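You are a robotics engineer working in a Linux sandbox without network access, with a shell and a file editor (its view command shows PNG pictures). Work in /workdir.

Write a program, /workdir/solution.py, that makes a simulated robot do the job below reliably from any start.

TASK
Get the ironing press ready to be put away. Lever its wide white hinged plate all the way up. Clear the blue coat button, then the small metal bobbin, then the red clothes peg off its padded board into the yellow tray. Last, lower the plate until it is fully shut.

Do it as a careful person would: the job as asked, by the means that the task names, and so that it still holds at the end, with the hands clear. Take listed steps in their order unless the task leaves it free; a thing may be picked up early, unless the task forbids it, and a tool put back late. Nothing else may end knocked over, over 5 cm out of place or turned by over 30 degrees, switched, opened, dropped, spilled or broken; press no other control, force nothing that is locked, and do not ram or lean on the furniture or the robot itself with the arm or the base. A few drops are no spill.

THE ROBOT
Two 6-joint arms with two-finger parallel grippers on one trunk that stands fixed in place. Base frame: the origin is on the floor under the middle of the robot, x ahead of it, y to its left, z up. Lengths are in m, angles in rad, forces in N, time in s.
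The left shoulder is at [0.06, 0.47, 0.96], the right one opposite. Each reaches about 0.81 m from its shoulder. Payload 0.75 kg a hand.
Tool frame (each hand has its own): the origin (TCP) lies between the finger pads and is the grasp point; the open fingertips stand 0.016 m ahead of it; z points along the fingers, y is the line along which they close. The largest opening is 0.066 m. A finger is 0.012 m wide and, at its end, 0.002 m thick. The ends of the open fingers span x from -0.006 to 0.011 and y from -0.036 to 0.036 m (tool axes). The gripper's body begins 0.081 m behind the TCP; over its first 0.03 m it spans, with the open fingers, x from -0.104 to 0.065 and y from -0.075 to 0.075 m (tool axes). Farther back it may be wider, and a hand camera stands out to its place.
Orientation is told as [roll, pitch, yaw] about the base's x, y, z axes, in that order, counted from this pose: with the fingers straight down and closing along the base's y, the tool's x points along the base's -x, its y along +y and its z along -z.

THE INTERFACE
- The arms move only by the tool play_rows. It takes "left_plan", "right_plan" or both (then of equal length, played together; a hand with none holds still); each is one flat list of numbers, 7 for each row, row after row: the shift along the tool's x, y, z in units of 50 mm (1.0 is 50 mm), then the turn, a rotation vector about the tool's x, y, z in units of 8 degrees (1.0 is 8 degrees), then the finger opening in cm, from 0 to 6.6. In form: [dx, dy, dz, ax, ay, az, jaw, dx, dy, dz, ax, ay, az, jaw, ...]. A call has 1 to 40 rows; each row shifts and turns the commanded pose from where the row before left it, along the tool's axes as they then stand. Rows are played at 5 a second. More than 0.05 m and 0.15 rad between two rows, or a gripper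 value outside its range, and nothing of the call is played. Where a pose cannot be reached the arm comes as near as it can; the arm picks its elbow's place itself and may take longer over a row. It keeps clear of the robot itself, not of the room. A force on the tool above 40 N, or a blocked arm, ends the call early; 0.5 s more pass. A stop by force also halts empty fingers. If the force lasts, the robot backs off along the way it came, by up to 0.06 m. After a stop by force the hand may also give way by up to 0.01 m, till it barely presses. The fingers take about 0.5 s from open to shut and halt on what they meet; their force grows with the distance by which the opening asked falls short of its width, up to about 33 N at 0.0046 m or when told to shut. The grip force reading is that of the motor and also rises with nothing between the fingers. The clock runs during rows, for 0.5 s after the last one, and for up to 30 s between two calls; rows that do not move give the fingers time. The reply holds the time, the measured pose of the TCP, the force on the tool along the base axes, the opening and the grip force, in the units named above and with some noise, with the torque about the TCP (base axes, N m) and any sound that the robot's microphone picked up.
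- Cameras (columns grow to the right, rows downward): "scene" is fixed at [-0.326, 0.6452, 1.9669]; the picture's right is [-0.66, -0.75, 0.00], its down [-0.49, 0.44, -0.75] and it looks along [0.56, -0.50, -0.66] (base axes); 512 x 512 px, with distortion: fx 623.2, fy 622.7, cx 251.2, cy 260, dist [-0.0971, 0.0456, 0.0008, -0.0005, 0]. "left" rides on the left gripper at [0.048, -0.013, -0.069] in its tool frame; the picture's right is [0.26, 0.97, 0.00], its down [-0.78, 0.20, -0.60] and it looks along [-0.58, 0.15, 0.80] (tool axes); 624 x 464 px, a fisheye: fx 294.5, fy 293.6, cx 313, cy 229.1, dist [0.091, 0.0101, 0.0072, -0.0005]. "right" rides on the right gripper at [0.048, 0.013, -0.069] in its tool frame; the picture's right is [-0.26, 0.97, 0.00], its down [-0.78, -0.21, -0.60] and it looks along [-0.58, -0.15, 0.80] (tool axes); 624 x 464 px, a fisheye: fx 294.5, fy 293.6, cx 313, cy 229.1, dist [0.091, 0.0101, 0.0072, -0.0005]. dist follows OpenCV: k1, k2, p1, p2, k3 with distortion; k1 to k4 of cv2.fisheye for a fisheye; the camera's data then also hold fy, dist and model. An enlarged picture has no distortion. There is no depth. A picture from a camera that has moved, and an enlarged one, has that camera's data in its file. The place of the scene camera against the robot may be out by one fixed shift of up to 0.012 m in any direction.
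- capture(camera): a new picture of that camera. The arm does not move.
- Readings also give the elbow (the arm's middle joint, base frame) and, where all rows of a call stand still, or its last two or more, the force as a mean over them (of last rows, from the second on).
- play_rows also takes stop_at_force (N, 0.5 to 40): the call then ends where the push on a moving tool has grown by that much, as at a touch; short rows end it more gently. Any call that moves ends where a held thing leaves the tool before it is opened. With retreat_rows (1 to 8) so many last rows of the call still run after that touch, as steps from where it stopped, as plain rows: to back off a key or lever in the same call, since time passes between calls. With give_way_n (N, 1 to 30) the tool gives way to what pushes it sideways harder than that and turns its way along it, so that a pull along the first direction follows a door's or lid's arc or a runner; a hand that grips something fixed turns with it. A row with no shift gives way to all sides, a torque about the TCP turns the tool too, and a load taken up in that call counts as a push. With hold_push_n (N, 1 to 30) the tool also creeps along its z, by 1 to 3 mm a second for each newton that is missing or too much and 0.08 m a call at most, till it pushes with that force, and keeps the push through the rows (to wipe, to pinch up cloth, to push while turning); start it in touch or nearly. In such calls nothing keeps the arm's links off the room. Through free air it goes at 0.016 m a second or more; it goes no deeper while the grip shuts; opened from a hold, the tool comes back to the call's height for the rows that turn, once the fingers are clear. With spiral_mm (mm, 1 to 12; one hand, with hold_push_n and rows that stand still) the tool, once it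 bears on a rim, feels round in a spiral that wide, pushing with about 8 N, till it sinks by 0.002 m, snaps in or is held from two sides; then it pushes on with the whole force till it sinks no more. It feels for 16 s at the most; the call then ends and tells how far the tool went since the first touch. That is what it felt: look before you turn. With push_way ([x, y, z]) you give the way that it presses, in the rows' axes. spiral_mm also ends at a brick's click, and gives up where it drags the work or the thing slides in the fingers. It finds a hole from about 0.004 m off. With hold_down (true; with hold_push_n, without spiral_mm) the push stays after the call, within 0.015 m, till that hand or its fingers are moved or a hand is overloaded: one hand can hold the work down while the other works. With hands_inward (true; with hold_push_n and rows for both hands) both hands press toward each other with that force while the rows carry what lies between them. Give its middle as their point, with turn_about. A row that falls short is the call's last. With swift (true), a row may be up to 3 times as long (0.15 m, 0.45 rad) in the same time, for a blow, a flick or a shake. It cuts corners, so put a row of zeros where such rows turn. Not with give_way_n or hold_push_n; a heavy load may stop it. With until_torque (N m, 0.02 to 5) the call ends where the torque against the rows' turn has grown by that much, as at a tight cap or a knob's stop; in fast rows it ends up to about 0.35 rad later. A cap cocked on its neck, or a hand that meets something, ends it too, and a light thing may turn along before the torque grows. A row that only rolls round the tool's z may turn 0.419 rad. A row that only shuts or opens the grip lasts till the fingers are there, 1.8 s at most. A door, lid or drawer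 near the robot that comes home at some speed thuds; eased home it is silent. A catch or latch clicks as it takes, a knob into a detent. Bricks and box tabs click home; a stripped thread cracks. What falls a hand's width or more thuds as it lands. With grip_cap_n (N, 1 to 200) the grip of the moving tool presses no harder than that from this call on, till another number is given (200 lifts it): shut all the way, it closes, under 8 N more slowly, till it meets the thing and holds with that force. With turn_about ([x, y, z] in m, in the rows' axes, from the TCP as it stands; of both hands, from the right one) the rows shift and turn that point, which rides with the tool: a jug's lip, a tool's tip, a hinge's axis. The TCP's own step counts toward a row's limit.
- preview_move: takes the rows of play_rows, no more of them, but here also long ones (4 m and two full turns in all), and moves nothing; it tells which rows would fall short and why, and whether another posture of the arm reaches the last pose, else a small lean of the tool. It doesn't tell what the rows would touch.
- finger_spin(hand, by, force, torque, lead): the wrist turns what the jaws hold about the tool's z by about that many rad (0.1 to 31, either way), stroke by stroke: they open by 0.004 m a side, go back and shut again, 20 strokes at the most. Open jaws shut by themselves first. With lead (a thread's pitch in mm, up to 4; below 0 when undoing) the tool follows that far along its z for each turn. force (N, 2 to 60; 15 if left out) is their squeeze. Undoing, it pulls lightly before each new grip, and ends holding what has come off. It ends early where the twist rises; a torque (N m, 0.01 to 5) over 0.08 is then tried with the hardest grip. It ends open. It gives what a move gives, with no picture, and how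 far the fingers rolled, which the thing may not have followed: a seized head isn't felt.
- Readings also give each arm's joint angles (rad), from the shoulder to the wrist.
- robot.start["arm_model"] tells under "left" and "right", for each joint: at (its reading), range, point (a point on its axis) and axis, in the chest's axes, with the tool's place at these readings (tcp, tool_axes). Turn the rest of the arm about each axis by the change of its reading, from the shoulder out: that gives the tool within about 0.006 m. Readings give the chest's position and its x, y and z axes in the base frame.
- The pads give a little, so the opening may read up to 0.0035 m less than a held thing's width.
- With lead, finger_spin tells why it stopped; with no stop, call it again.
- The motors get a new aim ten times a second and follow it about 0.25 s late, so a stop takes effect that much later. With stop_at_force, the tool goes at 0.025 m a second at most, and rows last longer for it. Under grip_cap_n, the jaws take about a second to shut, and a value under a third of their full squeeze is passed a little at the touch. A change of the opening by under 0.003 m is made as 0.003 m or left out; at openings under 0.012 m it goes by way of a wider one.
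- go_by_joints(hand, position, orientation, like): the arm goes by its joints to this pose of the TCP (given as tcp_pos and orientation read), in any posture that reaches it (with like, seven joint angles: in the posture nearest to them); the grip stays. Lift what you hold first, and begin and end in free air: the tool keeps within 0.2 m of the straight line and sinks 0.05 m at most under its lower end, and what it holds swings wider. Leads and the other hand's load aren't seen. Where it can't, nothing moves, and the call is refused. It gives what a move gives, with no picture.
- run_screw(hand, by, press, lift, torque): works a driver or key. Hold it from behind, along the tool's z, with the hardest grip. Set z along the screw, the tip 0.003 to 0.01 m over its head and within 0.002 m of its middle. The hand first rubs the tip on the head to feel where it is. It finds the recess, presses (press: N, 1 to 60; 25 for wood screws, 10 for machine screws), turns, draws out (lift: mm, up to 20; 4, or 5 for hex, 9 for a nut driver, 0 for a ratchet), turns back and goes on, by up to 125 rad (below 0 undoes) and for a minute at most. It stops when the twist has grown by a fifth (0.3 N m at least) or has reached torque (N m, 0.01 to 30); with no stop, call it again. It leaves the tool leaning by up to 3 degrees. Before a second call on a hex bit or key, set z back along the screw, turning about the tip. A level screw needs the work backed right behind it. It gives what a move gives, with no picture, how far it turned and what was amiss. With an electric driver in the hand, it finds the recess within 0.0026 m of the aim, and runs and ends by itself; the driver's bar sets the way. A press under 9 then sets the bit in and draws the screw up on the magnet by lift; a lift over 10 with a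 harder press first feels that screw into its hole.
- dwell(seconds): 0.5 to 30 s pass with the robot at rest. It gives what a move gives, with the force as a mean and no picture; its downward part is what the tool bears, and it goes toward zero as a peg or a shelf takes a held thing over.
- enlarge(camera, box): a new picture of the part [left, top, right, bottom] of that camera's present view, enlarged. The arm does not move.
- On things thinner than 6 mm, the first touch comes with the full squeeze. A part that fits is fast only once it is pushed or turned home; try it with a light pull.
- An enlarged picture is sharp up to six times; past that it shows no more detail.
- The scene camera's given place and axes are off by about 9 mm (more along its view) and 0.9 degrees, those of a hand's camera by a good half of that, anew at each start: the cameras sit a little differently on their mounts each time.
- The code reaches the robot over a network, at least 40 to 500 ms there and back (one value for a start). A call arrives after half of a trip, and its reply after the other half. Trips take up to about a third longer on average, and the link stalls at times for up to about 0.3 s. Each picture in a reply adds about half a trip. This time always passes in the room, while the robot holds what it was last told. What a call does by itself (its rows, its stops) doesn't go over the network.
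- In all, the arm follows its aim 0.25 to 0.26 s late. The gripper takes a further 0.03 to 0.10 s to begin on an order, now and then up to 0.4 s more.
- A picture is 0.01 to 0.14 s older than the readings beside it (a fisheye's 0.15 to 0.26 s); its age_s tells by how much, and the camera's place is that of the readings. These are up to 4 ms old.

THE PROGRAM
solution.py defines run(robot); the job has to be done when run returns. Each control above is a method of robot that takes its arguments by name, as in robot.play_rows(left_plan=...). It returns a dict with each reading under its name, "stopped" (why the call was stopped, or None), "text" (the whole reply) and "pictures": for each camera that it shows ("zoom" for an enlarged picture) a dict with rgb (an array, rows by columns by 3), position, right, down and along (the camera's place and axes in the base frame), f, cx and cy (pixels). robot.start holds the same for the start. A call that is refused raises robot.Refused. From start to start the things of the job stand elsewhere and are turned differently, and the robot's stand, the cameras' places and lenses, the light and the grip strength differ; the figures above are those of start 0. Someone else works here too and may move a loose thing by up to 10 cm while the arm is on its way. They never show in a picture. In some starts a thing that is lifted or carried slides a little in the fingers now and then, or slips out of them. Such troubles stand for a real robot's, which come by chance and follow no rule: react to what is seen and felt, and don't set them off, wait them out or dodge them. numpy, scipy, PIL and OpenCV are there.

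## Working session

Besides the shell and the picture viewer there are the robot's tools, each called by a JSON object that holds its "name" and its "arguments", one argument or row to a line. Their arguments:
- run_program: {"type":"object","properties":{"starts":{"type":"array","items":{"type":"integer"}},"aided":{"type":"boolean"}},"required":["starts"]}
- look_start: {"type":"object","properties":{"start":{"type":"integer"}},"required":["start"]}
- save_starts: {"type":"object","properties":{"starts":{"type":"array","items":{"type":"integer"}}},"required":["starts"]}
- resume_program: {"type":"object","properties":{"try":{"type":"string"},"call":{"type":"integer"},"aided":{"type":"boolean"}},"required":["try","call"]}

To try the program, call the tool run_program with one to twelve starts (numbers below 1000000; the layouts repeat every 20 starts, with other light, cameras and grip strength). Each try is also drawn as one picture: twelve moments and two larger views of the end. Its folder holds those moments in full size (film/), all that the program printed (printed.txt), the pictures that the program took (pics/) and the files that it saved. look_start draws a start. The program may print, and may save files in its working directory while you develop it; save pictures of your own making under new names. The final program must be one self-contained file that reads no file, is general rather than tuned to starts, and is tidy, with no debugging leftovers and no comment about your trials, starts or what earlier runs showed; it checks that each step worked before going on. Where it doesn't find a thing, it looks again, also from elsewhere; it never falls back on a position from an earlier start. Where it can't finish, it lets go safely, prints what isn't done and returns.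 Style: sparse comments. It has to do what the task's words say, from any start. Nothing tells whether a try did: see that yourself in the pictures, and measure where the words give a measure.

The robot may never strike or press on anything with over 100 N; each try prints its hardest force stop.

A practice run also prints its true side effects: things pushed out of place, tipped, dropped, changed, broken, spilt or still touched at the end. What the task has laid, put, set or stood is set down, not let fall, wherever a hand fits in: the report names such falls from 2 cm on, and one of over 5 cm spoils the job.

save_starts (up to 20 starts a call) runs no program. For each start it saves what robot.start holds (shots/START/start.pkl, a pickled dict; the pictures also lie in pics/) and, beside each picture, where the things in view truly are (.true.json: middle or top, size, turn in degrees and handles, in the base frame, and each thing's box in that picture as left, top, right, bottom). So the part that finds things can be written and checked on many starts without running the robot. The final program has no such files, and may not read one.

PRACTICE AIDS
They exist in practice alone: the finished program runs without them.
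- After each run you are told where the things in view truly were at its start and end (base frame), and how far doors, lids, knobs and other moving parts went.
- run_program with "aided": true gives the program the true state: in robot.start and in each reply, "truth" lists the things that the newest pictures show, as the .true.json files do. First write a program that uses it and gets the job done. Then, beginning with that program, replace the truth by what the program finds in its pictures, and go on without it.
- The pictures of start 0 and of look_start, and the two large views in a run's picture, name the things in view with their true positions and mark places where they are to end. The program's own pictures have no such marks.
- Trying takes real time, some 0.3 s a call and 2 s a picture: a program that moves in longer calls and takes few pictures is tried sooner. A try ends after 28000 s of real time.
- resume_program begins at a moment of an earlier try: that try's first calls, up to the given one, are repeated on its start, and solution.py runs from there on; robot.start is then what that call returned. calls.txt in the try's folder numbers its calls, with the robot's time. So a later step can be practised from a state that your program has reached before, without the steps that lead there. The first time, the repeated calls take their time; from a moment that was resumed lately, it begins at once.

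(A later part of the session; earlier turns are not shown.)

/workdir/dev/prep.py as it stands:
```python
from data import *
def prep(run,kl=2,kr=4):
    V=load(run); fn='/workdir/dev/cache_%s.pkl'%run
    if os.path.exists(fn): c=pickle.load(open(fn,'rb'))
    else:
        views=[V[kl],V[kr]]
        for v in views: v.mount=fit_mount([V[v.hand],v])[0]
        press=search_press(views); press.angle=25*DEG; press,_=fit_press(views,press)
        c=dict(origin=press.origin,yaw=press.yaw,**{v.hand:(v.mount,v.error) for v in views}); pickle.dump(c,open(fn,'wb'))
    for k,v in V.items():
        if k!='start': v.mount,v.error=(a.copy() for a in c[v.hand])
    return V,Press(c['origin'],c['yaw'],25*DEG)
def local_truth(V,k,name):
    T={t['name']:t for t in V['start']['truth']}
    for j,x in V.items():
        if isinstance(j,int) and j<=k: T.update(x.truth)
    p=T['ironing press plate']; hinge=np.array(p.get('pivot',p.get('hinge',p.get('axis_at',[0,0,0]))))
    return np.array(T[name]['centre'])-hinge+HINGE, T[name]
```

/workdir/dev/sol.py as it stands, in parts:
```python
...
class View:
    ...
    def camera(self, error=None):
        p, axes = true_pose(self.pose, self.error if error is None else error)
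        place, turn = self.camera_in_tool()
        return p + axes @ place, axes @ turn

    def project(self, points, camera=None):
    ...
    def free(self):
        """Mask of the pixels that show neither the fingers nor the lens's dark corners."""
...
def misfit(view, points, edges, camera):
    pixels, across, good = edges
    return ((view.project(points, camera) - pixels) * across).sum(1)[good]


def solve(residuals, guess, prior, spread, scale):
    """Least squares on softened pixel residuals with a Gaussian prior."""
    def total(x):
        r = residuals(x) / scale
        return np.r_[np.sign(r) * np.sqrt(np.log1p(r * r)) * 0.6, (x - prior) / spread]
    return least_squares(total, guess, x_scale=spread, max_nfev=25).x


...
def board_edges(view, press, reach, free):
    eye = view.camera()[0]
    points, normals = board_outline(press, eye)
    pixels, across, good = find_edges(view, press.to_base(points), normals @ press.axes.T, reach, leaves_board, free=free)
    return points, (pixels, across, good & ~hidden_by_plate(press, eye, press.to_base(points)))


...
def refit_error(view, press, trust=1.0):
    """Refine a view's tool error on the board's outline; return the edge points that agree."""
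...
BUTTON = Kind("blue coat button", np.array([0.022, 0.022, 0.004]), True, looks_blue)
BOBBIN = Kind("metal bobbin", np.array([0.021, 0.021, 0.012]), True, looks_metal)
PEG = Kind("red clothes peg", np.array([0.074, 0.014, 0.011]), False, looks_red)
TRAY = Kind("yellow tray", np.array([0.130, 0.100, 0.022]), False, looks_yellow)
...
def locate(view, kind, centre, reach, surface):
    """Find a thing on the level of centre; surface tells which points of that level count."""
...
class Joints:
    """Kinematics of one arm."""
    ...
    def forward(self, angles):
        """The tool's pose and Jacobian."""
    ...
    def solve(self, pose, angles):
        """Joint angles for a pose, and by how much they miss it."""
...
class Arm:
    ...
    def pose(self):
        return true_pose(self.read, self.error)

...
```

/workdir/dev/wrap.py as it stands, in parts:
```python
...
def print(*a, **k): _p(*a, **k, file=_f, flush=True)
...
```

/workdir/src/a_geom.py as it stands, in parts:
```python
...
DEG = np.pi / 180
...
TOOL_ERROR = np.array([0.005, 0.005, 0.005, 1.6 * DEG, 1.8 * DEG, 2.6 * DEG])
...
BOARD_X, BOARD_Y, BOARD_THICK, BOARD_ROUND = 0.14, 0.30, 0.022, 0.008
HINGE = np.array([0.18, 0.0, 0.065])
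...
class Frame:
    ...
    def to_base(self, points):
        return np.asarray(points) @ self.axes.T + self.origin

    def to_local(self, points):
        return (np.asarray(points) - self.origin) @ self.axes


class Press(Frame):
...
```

```bash
cd /workdir/dev; cat > t30.py <<'E'
from prep import *
names={BUTTON.name:'coat button',BOBBIN.name:'empty bobbin',PEG.name:'clothes peg',TRAY.name:'battery tray'}
for run,ks in (('008_start1',(32,34,39,44,49,51,56,59,61)),('008_start7',(30,32,37,42,47,52,57,62,64))):
    V,press=prep(run); press.angle=60*DEG; K=Joints(V['start'],'left'); e=None; obs={}
    piv=np.array([t for t in V['start']['truth'] if t['name']=='ironing press plate'][0]['pivot']); tp=Press(piv-HINGE,0,60*DEG)
    board=lambda p,eye:(abs(press.to_local(p))[...,:2]<[BOARD_X+.006,BOARD_Y+.006]).all(-1)
    for k in ks:
        v=V[k]
        if e is None: refit_error(v,press); e=v.error
        v.error=e.copy(); o=[]
        for kind in (BUTTON,BOBBIN,PEG):
            tr,T=local_truth(V,k,names[kind.name]); th=locate(v,kind,press.to_base([0,0,0]),.3,board)
            if th is not None and np.linalg.norm(press.to_local(th.origin)-tr)<.1 and th.score>.46 and not(kind is BOBBIN and k in(56,59)): o.append((np.array(T['centre']),v.project(th.origin+Z*kind.size[2]/2)))
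        obs[k]=o; v.q=K.solve(v.pose,np.array(v.rep['left_joint angles'])[K.used])[0]; v.J=K.forward(v.q)[1]
    def err(v,x):
        tw=v.J@x[6:]; return np.r_[tw[:3]+x[:3], tw[3:]@v.pose[1]+x[3:6]]
    for name,sp in (('A',np.r_[TOOL_ERROR*2,[1e-6]*6]),('B',np.r_[[1e-6]*6,[.04]*6]),('C',np.r_[TOOL_ERROR,[.03]*6])):
        x=np.zeros(12); found={}
        for it,(reach,scale) in enumerate(((0,6),(25,4),(12,2),(6,1))):
            if reach:
                for k in ks: V[k].error=err(V[k],x); found[k]=board_edges(V[k],tp,reach,V[k].free())
            def res(x,split=False):
                a=[np.concatenate([V[k].project(p,V[k].camera(err(V[k],x)))-u for p,u in obs[k]]+[[]]) for k in ks]
                b=[misfit(V[k],tp.to_base(found[k][0]),found[k][1],V[k].camera(err(V[k],x))) for k in found]
                return (a,b) if split else np.concatenate(a*3+b)
            x=solve(res,x,0,sp,scale)
        a,b=res(x,True)
        print(run,name,x[:6]*[1e3,1e3,1e3,57,57,57],x[6:]*57,'\n   items',[int(np.sqrt(np.mean(r**2))) if len(r) else -1 for r in a],'edges',['%.1f/%d'%(np.median(abs(r)),len(r)) for r in b])
    for k in ks: print('    ',k,np.round(V[k].q,2).tolist())
E
python t30.py
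```

```text
008_start1 A [ 0.4 -1.7 -3.2 -3.3 -3.4  5. ] [-0.  0.  0. -0.  0. -0.] 
   items [1, 0, 11, 13, 5, 6, 11, 10, 2] edges ['0.3/132', '1.3/92', '2.2/10', '3.7/11', '3.5/13', '4.0/9', '1.1/36', '0.3/38', '1.8/60']
008_start1 B [-0. -0. -0. -0. -0.  0.] [ 1.5 -0.3  0.6 -4.  -1.2 -2.7] 
   items [0, 1, 3, 1, 0, 1, 3, 5, 1] edges ['0.5/134', '0.3/92', '1.2/27', '1.4/28', '0.4/42', '0.7/37', '1.8/42', '1.3/33', '0.7/65']
008_start1 C [-4.6  0.1  1.6 -1.   0.   2.4] [ 1.2  0.4 -0.  -3.5 -1.5 -1. ] 
   items [0, 0, 2, 0, 0, 2, 2, 4, 0] edges ['0.3/131', '0.3/96', '0.4/27', '0.8/26', '0.3/41', '0.3/37', '0.3/44', '0.3/35', '0.5/65']
     32 [1.11, -0.31, 1.52, -0.25, 1.47, 0.46]
     34 [0.97, 0.04, 1.49, -0.06, 1.36, 0.4]
     39 [0.9, 0.51, 1.32, -0.06, 0.71, 0.18]
     44 [0.9, 0.56, 1.33, -0.06, 0.66, 0.18]
     49 [0.83, 0.38, 1.45, -0.03, 0.88, 0.18]
     51 [0.83, 0.42, 1.47, -0.03, 0.82, 0.18]
     56 [0.61, 0.35, 1.46, 0.24, 1.22, -1.0]
     59 [0.61, 0.37, 1.51, 0.25, 1.14, -1.02]
     61 [1.0, 0.08, 1.7, -0.05, 1.2, 0.43]
008_start7 A [-1.9  4.2  3.2  1.5  4.8 -4. ] [ 0. -0.  0.  0.  0.  0.] 
   items [4, 1, 24, 31, 12, 18, 16, 13, 4] edges ['1.0/125', '1.9/95', '1.3/7', '2.1/13', '1.4/17', '1.5/10', '2.6/9', '3.5/13', '0.6/58']
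008_start7 B [ 0.  0.  0. -0. -0. -0.] [-2.6  0.7 -1.   3.9  3.4  0.7] 
   items [0, 0, 9, 11, 7, 5, 6, 3, 0] edges ['0.3/129', '0.3/96', '2.0/11', '0.7/12', '2.4/24', '0.6/11', '2.3/17', '1.1/14', '0.7/58']
008_start7 C [ 9.6  5.6  0.6 -0.5 -0.  -1.4] [-1.1  0.2 -0.3  3.9  3.1  0.6] 
   items [0, 0, 0, 2, 1, 0, 3, 5, 0] edges ['0.2/133', '0.4/100', '2.7/20', '0.5/13', '1.6/27', '0.5/12', '0.9/23', '0.4/20', '0.5/60']
     30 [1.12, -0.31, 1.52, -0.26, 1.48, 0.47]
     32 [0.83, 0.02, 1.52, -0.09, 1.32, 0.21]
     37 [0.83, 0.51, 1.35, -0.07, 0.66, 0.06]
     42 [0.83, 0.55, 1.35, -0.08, 0.62, 0.07]
     47 [0.74, 0.39, 1.45, -0.04, 0.85, 0.04]
     52 [0.74, 0.43, 1.46, -0.06, 0.79, 0.06]
     57 [0.49, 0.39, 1.39, 0.27, 1.22, -1.18]
     62 [0.5, 0.42, 1.44, 0.28, 1.15, -1.19]
     64 [0.86, 0.05, 1.73, -0.07, 1.17, 0.25]
```

```bash
cd /workdir; ls src dev runs; wc -l src/*.py; cat dev/build.sh dev/bx.sh dev/wrap.py
```

```text
dev:
E_003.pkl
S7ba.pkl
S7fit.pkl
ba.py
base.py
build.sh
bx.sh
cache_008_start1.pkl
cache_008_start7.pkl
cache_009_start3.pkl
cache_009_start7.pkl
cache_010_start10.pkl
cache_010_start7.pkl
cache_012_start7.pkl
cache_013_start10.pkl
cache_014_start10.pkl
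cache_014_start3.pkl
cache_014_start5.pkl
data.py
e1.py
e2.py
e3.py
e4.py
e5.py
e6.py
f_job_010.py
fit1.py
log.py
mont.py
plot.py
prep.py
recs.py
sol.py
t1.py
t10.py
t11.py
t12.py
t13.py
t14.py
t15.py
t16.py
t17.py
t18.py
t2.py
t20.py
t21.py
t22.py
t23.py
t24.py
t25.py
t26.py
t27.py
t28.py
t29.py
t3.py
t30.py
t4.py
t5.py
t6.py
t7.py
t8.py
t9.py
wrap.py
x1.py

runs:
002_start0
003_start0
004_start0
005_start0
006_start0
007_start1
007_start10
007_start11
007_start14
007_start16
007_start18
007_start19
007_start2
007_start3
007_start5
007_start7
007_start8
008_start1
008_start10
008_start7
009_start10
009_start3
009_start7
010_start10
010_start7
011_start10
012_start10
012_start7
013_start10
014_start10
014_start3
014_start5

src:
a_geom.py
b_view.py
c_press.py
c_things.py
d_arm.py
f_job.py
z_run.py
  106 src/a_geom.py
  160 src/b_view.py
  136 src/c_press.py
   91 src/c_things.py
  155 src/d_arm.py
  157 src/f_job.py
    8 src/z_run.py
  813 total
#!/bin/bash
# usage: build.sh [dev]  -> solution.py
cd /workdir
cat src/*.py > dev/sol.py
if [ "$1" = "dev" ]; then cat dev/sol.py dev/wrap.py > solution.py; else cp dev/sol.py solution.py; fi
#!/bin/bash
cd /workdir; cat $(ls src/*.py | grep -v z_run) dev/$1.py dev/wrap.py > solution.py


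import pickle, time
np.set_printoptions(precision=1, suppress=True, linewidth=220)
class Log:
    def __init__(s, robot):
        s.r = robot; s.start = robot.start; s.Refused = robot.Refused; s.n = 0; s.truth = {}; s.save('start', {}, robot.start)
    def save(s, name, kw, rep):
        s.truth.update({t['name']: t for t in rep.get('truth', [])}); s.last = rep
        pickle.dump((name, kw, rep), open('rec%03d.pkl' % s.n, 'wb')); s.n += 1
    def __getattr__(s, name):
        def call(**kw):
            rep = getattr(s.r, name)(**kw); s.save(name, kw, rep)
            if rep.get('stopped') or 'out of reach' in rep['text']: print('  [%d] STOP'%(s.n-1), rep.get('stopped') or 'reach')
            return rep
        return call
import builtins, sys
_p = builtins.print
_f = open("log.txt", "w")
def print(*a, **k): _p(*a, **k, file=_f, flush=True)
if 'run' in globals():
    _run = run
    def run(robot): _run(Log(robot))
```

```bash
cd /workdir; cat src/a_geom.py src/b_view.py
```

```text
"""Open the ironing press, clear its board into the tray, and shut it again."""
from collections import namedtuple

import cv2
import numpy as np
from scipy.optimize import least_squares
from scipy.spatial.transform import Rotation

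DEG = np.pi / 180
X, Y, Z = np.eye(3)
TOOL_DOWN = np.diag([-1.0, 1.0, -1.0])

# Fingertips in the tool frame.
TIP_Z, TIP_NEAR, TIP_FAR = 0.016, 0.0075, -0.0025
TIP = np.array([(TIP_NEAR + TIP_FAR) / 2, 0.0, TIP_Z])
OPEN = 0.066
TOOL_ERROR = np.array([0.005, 0.005, 0.005, 1.6 * DEG, 1.8 * DEG, 2.6 * DEG])

# The press in its own frame: origin in the middle of the board's top, x towards the hinge.
BOARD_X, BOARD_Y, BOARD_THICK, BOARD_ROUND = 0.14, 0.30, 0.022, 0.008
HINGE = np.array([0.18, 0.0, 0.065])
TABLE_Z = -0.085
PLATE_TRAVEL = 60 * DEG

# The plate as it lies when shut, from the hinge.
BAR = np.array([-0.3646, 0.0, -0.032])
BAR_RADIUS, BAR_HALF = 0.009, 0.10
PLATE_LOW, PLATE_HIGH = np.array([-0.32, -0.30, -0.065]), np.array([-0.04, 0.30, -0.012])
SHOE_DROOP = 0.002


class Trouble(Exception):
    pass


def unit(v):
    v = np.asarray(v, float)
    return v / (np.linalg.norm(v, axis=-1, keepdims=True) + 1e-12)


def rot(vector):
    return Rotation.from_rotvec(vector).as_matrix()


def rotvec(matrix):
    return Rotation.from_matrix(matrix).as_rotvec()


def line(a, b, count):
    return np.linspace(np.asarray(a, float), np.asarray(b, float), count)


def leaning(heading, lean, spin=0.0):
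    """Tool axes with the fingers down, leaning towards heading, and spun about the vertical."""
    return rot(Z * heading) @ rot(-Y * lean) @ rot(Z * spin) @ TOOL_DOWN


def read_pose(reply, hand):
    turn = Rotation.from_euler("xyz", reply[hand + "_orientation"]).as_matrix()
    return np.array(reply[hand + "_tcp_pos"], float), turn @ TOOL_DOWN


def true_pose(pose, error):
    """A read pose corrected by a shift (base axes) and a turn (tool axes)."""
    return pose[0] + error[:3], pose[1] @ rot(error[3:])


def box_distance(points, low, high):
    """Distance from a box, below zero inside it."""
    beyond = np.maximum(low - points, points - high)
    return np.linalg.norm(np.maximum(beyond, 0), axis=-1) + np.minimum(beyond.max(-1), 0)


class Frame:
    """A level frame."""

    def __init__(self, origin, yaw):
        self.origin, self.yaw, self.axes = np.array(origin, float), yaw, rot(Z * yaw)

    def to_base(self, points):
        return np.asarray(points) @ self.axes.T + self.origin

    def to_local(self, points):
        return (np.asarray(points) - self.origin) @ self.axes


class Press(Frame):
    def __init__(self, origin, yaw, angle=None):
        super().__init__(origin, yaw)
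        self.angle = angle

    def from_plate(self, points, angle):
        return self.to_base(np.asarray(points) @ rot(Y * angle).T + HINGE)

    def to_plate(self, points, angle):
        return (self.to_local(points) - HINGE) @ rot(Y * angle)

    def tangent(self, angle):
        """The way the bar goes as the plate opens."""
        return self.axes @ rot(Y * angle) @ unit(np.cross(Y, BAR))

    def angle_at(self, bar_point):
        arm = self.to_local(bar_point) - HINGE
        return np.arctan2(arm[2], -arm[0]) - np.arctan2(BAR[2], -BAR[0])


class View:
    """A hand camera's picture together with the tool pose it was taken from."""

    def __init__(self, picture, pose, opening, mount, error):
        self.picture, self.pose, self.opening = picture, pose, opening
        self.mount, self.error = mount.copy(), error.copy()
        self.rgb = picture["rgb"].astype(np.float32)
        self.focal = np.array([picture["f"], picture.get("fy", picture["f"])])
        self.centre = np.array([picture["cx"], picture["cy"]])
        self.dist = picture["dist"] if picture.get("model") == "fisheye" else None
        u, _, vt = np.linalg.svd(np.array([picture[k] for k in ("right", "down", "along")]).T)
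        self.seat = pose[1].T @ (np.array(picture["position"]) - pose[0]), pose[1].T @ u @ vt

    def camera_in_tool(self, mount=None):
        mount = self.mount if mount is None else mount
        return self.seat[0] + mount[:3], rot(mount[3:]) @ self.seat[1]

    def tool(self):
        return true_pose(self.pose, self.error)

    def camera(self, error=None):
        p, axes = true_pose(self.pose, self.error if error is None else error)
        place, turn = self.camera_in_tool()
        return p + axes @ place, axes @ turn

    def project(self, points, camera=None):
        place, axes = camera or self.camera()
        q = (np.asarray(points) - place) @ axes
        if self.dist is None:
            return q[..., :2] / np.maximum(q[..., 2:], 1e-6) * self.focal + self.centre
        radius = np.linalg.norm(q[..., :2], axis=-1, keepdims=True) + 1e-12
        angle = np.minimum(np.arctan2(radius, q[..., 2:]), 1.5)
        return q[..., :2] / radius * self.bend(angle) * self.focal + self.centre

    def bend(self, angle):
        return angle * np.polyval([*self.dist[::-1], 1.0], angle ** 2)

    def rays(self, pixels):
        q = (np.asarray(pixels, float) - self.centre) / self.focal
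        if self.dist is None:
            return unit(np.concatenate([q, np.ones_like(q[..., :1])], -1)) @ self.camera()[1].T
        angles = np.linspace(0, 1.5, 600)
        angle = np.interp(np.linalg.norm(q, axis=-1, keepdims=True), self.bend(angles), angles)
        return np.concatenate([unit(q) * np.sin(angle), np.cos(angle)], -1) @ self.camera()[1].T

    def on_level(self, pixels, height):
        place, rays = self.camera()[0], self.rays(pixels)
        return place + rays * (height - place[2]) / np.minimum(rays[..., 2:], -1e-3)

    def free(self):
        """Mask of the pixels that show neither the fingers nor the lens's dark corners."""
        height, width = self.rgb.shape[:2]
        mask = np.ones((height, width), np.float32)
        if self.dist is not None:
            v, u = np.mgrid[:height, :width]
            mask[np.hypot(u - self.centre[0], v - self.centre[1]) > 1.2 * self.focal[0]] = 0
        for side in (-1, 1):
            hull = FINGER_HULL * [1, side, 1] + [0, side * self.opening / 2, 0]
            wires = np.concatenate([line(a, hull, 8).reshape(-1, 3) for a in hull[:, None] + 0 * hull])
            pixels = np.clip(self.project(wires, self.camera_in_tool()), -3000, 3000)
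            cv2.fillConvexPoly(mask, cv2.convexHull(pixels.astype(np.int32)), 0)
        return cv2.erode(mask, np.ones((5, 5), np.uint8), borderValue=0)


FINGER_HULL = np.array([
    [TIP_NEAR, 0, TIP_Z], [TIP_FAR, 0, TIP_Z], [TIP_NEAR, 0.0015, TIP_Z],
    [-0.027, 0.006, -0.048], [0.0135, 0.029, -0.032], [0.022, 0.004, -0.048],
    [0.0, 0.05, -0.048], [-0.015, 0.02, -0.068], [0.02, 0.03, -0.068]])


def sample(image, pixels):
    pixels = np.asarray(pixels, np.float32)
    flat = pixels.reshape(-1, pixels.shape[-2], 2)
    values = cv2.remap(image, flat[..., 0], flat[..., 1], cv2.INTER_LINEAR)
    return values.reshape(pixels.shape[:-1] + image.shape[2:])


def blueness(rgb):
    return np.log((rgb[..., 2] + 8) / (rgb[..., 0] + 8))


def grey(rgb):
    return rgb.mean(-1)


def find_edges(view, points, normals, reach, accept, camera=None, free=None, side=3.0):
    """Search across an expected outline; return the edge pixels, their normals and which count."""
    pixels = view.project(points, camera)
    across = unit(view.project(points + 1e-4 * normals, camera) - pixels)
    along = across[:, ::-1] * [1, -1]
    steps = np.arange(-reach - side, reach + side + 0.1, 0.5)
    track = pixels[:, None] + steps[:, None] * across[:, None]
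    colours = np.mean([sample(view.rgb, track + k * along[:, None]) for k in (-2, -1, 0, 1, 2)], 0)
    colours = cv2.GaussianBlur(colours, (7, 1), 1.0)
    n = int(2 * side)
    inside, outside = colours[:, :-2 * n], colours[:, 2 * n:]
    slope = (colours[:, n + 1:1 - n] - colours[:, n - 1:-1 - n]) * unit(outside - inside)
    score = np.maximum(slope.sum(-1), 0) * accept(inside, outside)
    visible = sample(np.ones(view.rgb.shape[:2], np.float32) if free is None else free, track) > 0.99
    score *= visible[:, :-2 * n] & visible[:, 2 * n:]
    rows = np.arange(len(points))
    best = np.clip((score * (1 - 0.3 * (steps[n:-n] / reach) ** 2)).argmax(1), 1, score.shape[1] - 2)
    before, peak, after = (score[rows, best + k] for k in (-1, 0, 1))
    good = (peak > 3) & (before > 0) & (after > 0) & (peak >= np.maximum(before, after))
    shift = 0.25 * (before - after) / np.minimum(before - 2 * peak + after, -1e-6)
    offset = steps[n:-n][best] + np.clip(shift, -0.25, 0.25)
    return pixels + offset[:, None] * across, across, good


def misfit(view, points, edges, camera):
    pixels, across, good = edges
    return ((view.project(points, camera) - pixels) * across).sum(1)[good]


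def solve(residuals, guess, prior, spread, scale):
    """Least squares on softened pixel residuals with a Gaussian prior."""
    def total(x):
        r = residuals(x) / scale
        return np.r_[np.sign(r) * np.sqrt(np.log1p(r * r)) * 0.6, (x - prior) / spread]
    return least_squares(total, guess, x_scale=spread, max_nfev=25).x


def finger_outline(opening):
    points, normals = [], []
    for side in (-1, 1):
        flip, shift = np.array([1, side, 1]), Y * side * opening / 2
        near, far = np.array([TIP_NEAR, 0, TIP_Z]), np.array([TIP_FAR, 0, TIP_Z])
        inner, outer = np.array([-0.382, 0.098, -1]), np.array([0.124, 0.584, -1])
        for a, b in ((near - 0.002 * X, far + 0.002 * X),
                     (far + 0.002 * inner, far + 0.02 * inner),
                     (near + 0.0015 * Y + 0.002 * outer, near + 0.0015 * Y + 0.018 * outer)):
            points.append(line(a, b, 10) * flip + shift)
            normals.append(np.tile(unit((b - a) * flip), (10, 1)))
    return np.concatenate(points), np.concatenate(normals)


def fit_mount(views):
    """Where the camera truly sits on its gripper, from the outlines of the fingertips."""
    def against_light(inside, outside):
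        return (grey(inside) < 110) & (grey(outside) > 1.25 * grey(inside) + 15)

    mount, outlines = np.zeros(6), []
    for view in views:
        points, directions = finger_outline(view.opening)
        normals = unit(np.cross(directions, points - view.seat[0]))
        cores = np.array([0.002, 0.004, 0.0]) + Y * view.opening / 2
        cores = cores * np.stack([np.ones(len(points)), np.sign(points[:, 1]), np.ones(len(points))], 1)
        outlines.append((points, normals * np.sign(((points - cores) * normals).sum(1))[:, None]))
    spread = np.r_[[0.004] * 3, [0.3 * DEG] * 3]
    for reach, scale in ((24, 6), (12, 2), (5, 0.8), (3, 0.5)):
        edges = [find_edges(v, *o, reach * v.focal[0] / 300, against_light, v.camera_in_tool(mount))
                 for v, o in zip(views, outlines)]

        def residuals(m):
            return np.concatenate([misfit(v, o[0], e, v.camera_in_tool(m))
                                   for v, o, e in zip(views, outlines, edges)])
        mount = solve(residuals, mount, 0, spread, scale)
    return mount, np.sum(abs(residuals(mount)) < 1)
```

```bash
cd /workdir; cat src/c_press.py src/c_things.py
```

```text
def search_press(views):
    """Coarse pose of the board: a bluish oblong with less blue before it and at both ends."""
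    step, w = 0.008, BOARD_Y
    strips = [(0, 0.04, -w, w), (0, 0.1, -w, 0.04 - w), (0, 0.1, w - 0.04, w),
              (-0.05, -0.01, -w, w), (0, 0.1, -w - 0.04, -w), (0, 0.1, w, w + 0.04)]
    layers = [np.dstack([np.clip(blueness(v.rgb), -0.25, 0.3), np.ones(v.rgb.shape[:2])]) * v.free()[..., None]
              for v in views]
    grid = np.stack(np.meshgrid(np.arange(0.0, 1.0, step), np.arange(-0.9, 0.9, step), [0.0], indexing="ij"), -1)[:, :, 0]
    best = (0.4, None)
    for height in np.arange(0.74, 1.02, 0.02):
        for yaw in np.arange(-24, 25, 6) * DEG:
            points = Press(Z * height, yaw).to_base(grid)
            score = 0
            for view, layer in zip(views, layers):
                sums = cv2.integral(sample(layer, view.project(points)))
                means = np.array([strip_mean(sums, np.round(np.array(strip) / step).astype(int)) for strip in strips])
                score = score + np.tanh(np.nan_to_num(means[:3] - means[3:]) / 0.15).mean(0) / len(views)
            i = np.unravel_index(score.argmax(), score.shape)
            if score[i] > best[0]:
                best = (score[i], Press(points[i] + rot(Z * yaw) @ X * BOARD_X, yaw))
    return best[1]


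def strip_mean(sums, strip):
    """Mean of the seen values in a box of these offsets around every cell of an integral image."""
    rows, columns = (np.clip(np.arange(n - 1) + ends[:, None], 0, n - 1)
                     for n, ends in zip(sums.shape, strip.reshape(2, 2)))
    band = sums[rows[1]] - sums[rows[0]]
    total, seen = np.moveaxis(band[:, columns[1]] - band[:, columns[0]], -1, 0)
    return np.where(seen > 0.25 * np.prod(strip[1::2] - strip[::2]), total / np.maximum(seen, 1), np.nan)


def hidden_by_plate(press, eye, points):
    """Which points the shoe and its hood hide, or nearly hide, from the eye."""
    a, b = press.to_plate(eye, press.angle), press.to_plate(points, press.angle)
    along = np.where(abs(b - a) < 1e-9, 1e-9, b - a)
    low, high = (PLATE_LOW - 0.008 - a) / along, (PLATE_HIGH + 0.008 - a) / along
    enter, leave = np.minimum(low, high).max(-1), np.maximum(low, high).min(-1)
    return (enter < leave) & (enter < 1) & (leave > 0)


def board_outline(press, eye):
    """Points and normals of the rounded board's silhouette, in the press's frame."""
    seen_from = press.to_local(eye)
    x, y = BOARD_X - BOARD_ROUND, BOARD_Y - BOARD_ROUND
    points, normals = [], []
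    for a, b, out, count in (([-x, -y, 0], [-x, y, 0], -X, 60), ([-x, y, 0], [x, y, 0], Y, 40),
                             ([-x, -y, 0], [x, -y, 0], -Y, 40), ([x, -y, 0], [x, y, 0], X, 40)):
        core = line(a, b, count + 4)[2:-2] - BOARD_ROUND * Z
        if (seen_from - core[0]) @ out > BOARD_ROUND:
            core[:, 2] = BOARD_ROUND - BOARD_THICK
        normal = unit(np.cross(np.subtract(b, a), core - seen_from))
        normal *= np.sign(normal @ out)[:, None]
        points.append(core + BOARD_ROUND * normal)
        normals.append(normal)
    return np.concatenate(points), np.concatenate(normals)


def leaves_board(inside, outside):
    return (blueness(inside) - blueness(outside) > 0.06) & (grey(outside) > 0.5 * grey(inside))


def board_edges(view, press, reach, free):
    eye = view.camera()[0]
    points, normals = board_outline(press, eye)
    pixels, across, good = find_edges(view, press.to_base(points), normals @ press.axes.T, reach, leaves_board, free=free)
    return points, (pixels, across, good & ~hidden_by_plate(press, eye, press.to_base(points)))


def fit_press(views, press):
    """Fit the board's pose and each view's tool error; return the press and the edge points that agree."""
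    masks = [view.free() for view in views]
    prior = np.concatenate([press.origin, [press.yaw]] + [view.error for view in views])
    spread = np.concatenate([[0.05, 0.05, 0.05, 0.2]] + [TOOL_ERROR] * len(views))
    x = prior
    for reach, scale in ((30, 8), (16, 3), (8, 1), (4, 0.6)):
        found = [board_edges(view, press, reach, mask) for view, mask in zip(views, masks)]

        def residuals(x):
            trial = Press(x[:3], x[3])
            return np.concatenate([misfit(view, trial.to_base(points), edges, view.camera(error))
                                   for view, (points, edges), error in zip(views, found, x[4:].reshape(-1, 6))])
        x = solve(residuals, x, prior, spread, scale)
        press = Press(x[:3], x[3], press.angle)
        for view, error in zip(views, x[4:].reshape(-1, 6)):
            view.error = error
    return press, np.sum(abs(residuals(x)) < 1)


def refit_error(view, press, trust=1.0):
    """Refine a view's tool error on the board's outline; return the edge points that agree."""
    prior, free = view.error, view.free()
    for reach, scale in ((20, 6), (8, 2), (4, 0.7)):
        points, edges = board_edges(view, press, reach, free)

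        def residuals(error):
            return misfit(view, press.to_base(points), edges, view.camera(error))
        view.error = solve(residuals, view.error, prior, TOOL_ERROR / trust, scale)
    return np.sum(abs(residuals(view.error)) < 1)


def board_cover(view, press):
    """A function that tells how much of the board looks covered though a given plate would leave it bare."""
    grid = np.meshgrid(np.linspace(-0.12, 0.12, 13), np.linspace(-0.25, 0.25, 9), [0])
    points = press.to_base(np.stack(grid, -1).reshape(-1, 3))
    pixels, eye = view.project(points), view.camera()[0]
    blue = sample(blueness(cv2.blur(view.rgb, (5, 5))), pixels)
    covered = (blue < np.percentile(blue, 80) - 0.15) & (sample(view.free(), pixels) > 0.99)
    return lambda trial: np.mean(covered & ~hidden_by_plate(trial, eye, points))


def plate_angle(views, press, low, high):
    """The plate's angle between two bounds, or None: its front shows a metal strip, a dark gap and the white hood."""
    angles = np.arange(low, high, 0.1 * DEG)
    heights = np.array([-0.077, -0.067, -0.059, -0.048, -0.040, -0.035, -0.030, -0.025])
    front = np.stack(np.broadcast_arrays(PLATE_LOW[0] + 0.003 * (heights[:, None] > -0.05),
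                                         np.linspace(-0.27, 0.27, 40), heights[:, None]), -1)
    total, weight = 0, 1e-6
    for view in views:
        wrongly_bare = board_cover(view, press)
        pixels = view.project([press.from_plate(front, angle) for angle in angles])
        seen = (sample(view.free(), pixels) > 0.99).all(1)
        lights = sample(cv2.GaussianBlur(np.log(grey(view.rgb) + 20), (0, 0), 0.6), pixels)
        below, strip, gap, hood = lights[:, :2].max(1), lights[:, 2], lights[:, 3], lights[:, 4:].min(1)
        eye = np.array([press.to_plate(view.camera()[0], angle) for angle in angles]) - PLATE_LOW
        from_below = np.clip(4 * eye[:, 2:] / eye[:, :1] - 0.5, 0, 1)
        fits = (from_below * (np.tanh(2 * (strip - below)) + np.tanh(2 * (hood - below)))
                + (1 - from_below) * (np.tanh(hood - gap) + np.tanh(2 * (hood - below)) / 2 + np.tanh(2 * (strip - gap)) / 4))
        wrong = np.array([wrongly_bare(Press(press.origin, press.yaw, angle)) for angle in angles])
        fits -= 4 * (wrong - wrong.min())[:, None]
        total, weight = total + (seen * fits).sum(1), weight + np.maximum(seen.sum(1), 8)
    score = total / weight
    plate_angle.score = score  #dbg
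    return angles[score.argmax()] if score.max() > 0.4 else None


def ramp(value, low, high):
    return np.clip((value - low) / (high - low), 0, 1)


def redness(rgb):
    return np.log((rgb[..., 0] + 8) / (rgb[..., 1] + 8))


def looks_blue(rgb, *_):
    return ramp(blueness(rgb), 0.5, 0.9)


def looks_red(rgb, *_):
    return ramp(redness(rgb), 0.5, 0.9)


def looks_yellow(rgb, *_):
    return ramp(-blueness(rgb), 0.6, 1.0) * (1 - ramp(redness(rgb), 0.4, 0.6))


def looks_metal(rgb, seen, step):
    """Neither blue nor red, and unlike the surface around it."""
    rgb = cv2.GaussianBlur(rgb, (0, 0), 0.0007 / step)
    filled = np.where(seen[..., None], rgb, np.median(rgb[seen], 0)).astype(np.uint8)
    around = cv2.medianBlur(filled, int(0.03 / step) * 2 + 1).astype(np.float32)
    unlike = abs(np.log((grey(rgb) + 8) / (grey(around) + 8))) + 2 * abs(blueness(rgb) - blueness(around))
    coloured = cv2.dilate(np.maximum(looks_blue(rgb), looks_red(rgb)), np.ones((int(0.004 / step) | 1,) * 2))
    return ramp(unlike, 0.15, 0.55) * (1 - coloured)


Kind = namedtuple("Kind", "name size round looks")
BUTTON = Kind("blue coat button", np.array([0.022, 0.022, 0.004]), True, looks_blue)
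BOBBIN = Kind("metal bobbin", np.array([0.021, 0.021, 0.012]), True, looks_metal)
PEG = Kind("red clothes peg", np.array([0.074, 0.014, 0.011]), False, looks_red)
TRAY = Kind("yellow tray", np.array([0.130, 0.100, 0.022]), False, looks_yellow)


class Thing(Frame):
    """A thing's origin is the middle of its foot; x runs along its length."""

    def __init__(self, kind, origin, yaw, score=1.0):
        super().__init__(origin, yaw)
        self.kind, self.score = kind, score

    def distance(self, points):
        local, size = self.to_local(points), self.kind.size
        if self.kind.round:
            local = np.stack([np.hypot(local[..., 0], local[..., 1]), 0 * local[..., 1], local[..., 2]], -1)
        return box_distance(local, size * [-0.5, -0.5, 0], size * [0.5, 0.5, 1])


def template(kind, yaw, step):
    """Weights that sum to one on a thing's top view and to minus one on a rim around it."""
    rim = 0.008 + 0.05 * kind.size[0]
    reach = np.arange(int((np.hypot(*kind.size[:2]) / 2 + rim) / step) + 1) * step
    grid = np.stack(np.meshgrid(*[np.r_[-reach[:0:-1], reach]] * 2, [kind.size[2] / 2], indexing="ij"), -1)[:, :, 0]
    away = Thing(kind, np.zeros(3), yaw).distance(grid)
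    inside, around = away <= 0, (away > 0) & (away < rim)
    return (inside / inside.sum() - around / around.sum()).astype(np.float32)


def likely_yaws(evidence):
    outlines = cv2.findContours((evidence.T > 0).astype(np.uint8), cv2.RETR_EXTERNAL, cv2.CHAIN_APPROX_SIMPLE)[0]
    outlines = sorted(outlines, key=cv2.contourArea, reverse=True)[:3]
    large = [o for o in outlines if cv2.contourArea(o) > 0.2 * cv2.contourArea(outlines[0])]
    return [cv2.minAreaRect(o)[2] * DEG - turn for o in large for turn in (0, np.pi / 2)]


def locate(view, kind, centre, reach, surface):
    """Find a thing on the level of centre; surface tells which points of that level count."""
    step = max(0.0005, reach / 200, kind.size[1] / 80)
    across = np.arange(-reach - kind.size[0], reach + kind.size[0], step)
    grid = np.stack(np.meshgrid(across, across, [0], indexing="ij"), -1)[:, :, 0] + centre
    eye, free, layers = view.camera()[0], view.free(), []
    for height in (0, kind.size[2]):
        points = grid + height * Z
        pixels = view.project(points)
        behind = eye + (points - eye) * (eye[2] - centre[2]) / max(eye[2] - centre[2] - height, 1e-3)
        seen = (sample(free, pixels) > 0.99) & surface(behind, eye)
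        if not seen.any():
            return None
        layers.append(((kind.looks(sample(view.rgb, pixels), seen, step) - 0.5) * seen).astype(np.float32))
    best, near = None, (abs(grid - centre) <= reach).all(-1)
    for yaw in [0.0] if kind.round else likely_yaws(layers[1]):
        scores = cv2.filter2D(np.mean(layers, 0), -1, template(kind, yaw, step), borderType=cv2.BORDER_CONSTANT) * near
        peak = np.unravel_index(scores.argmax(), scores.shape)
        if scores[peak] > (best.score if best else 0.4):
            best = Thing(kind, grid[peak], yaw, scores[peak])
    return best
```

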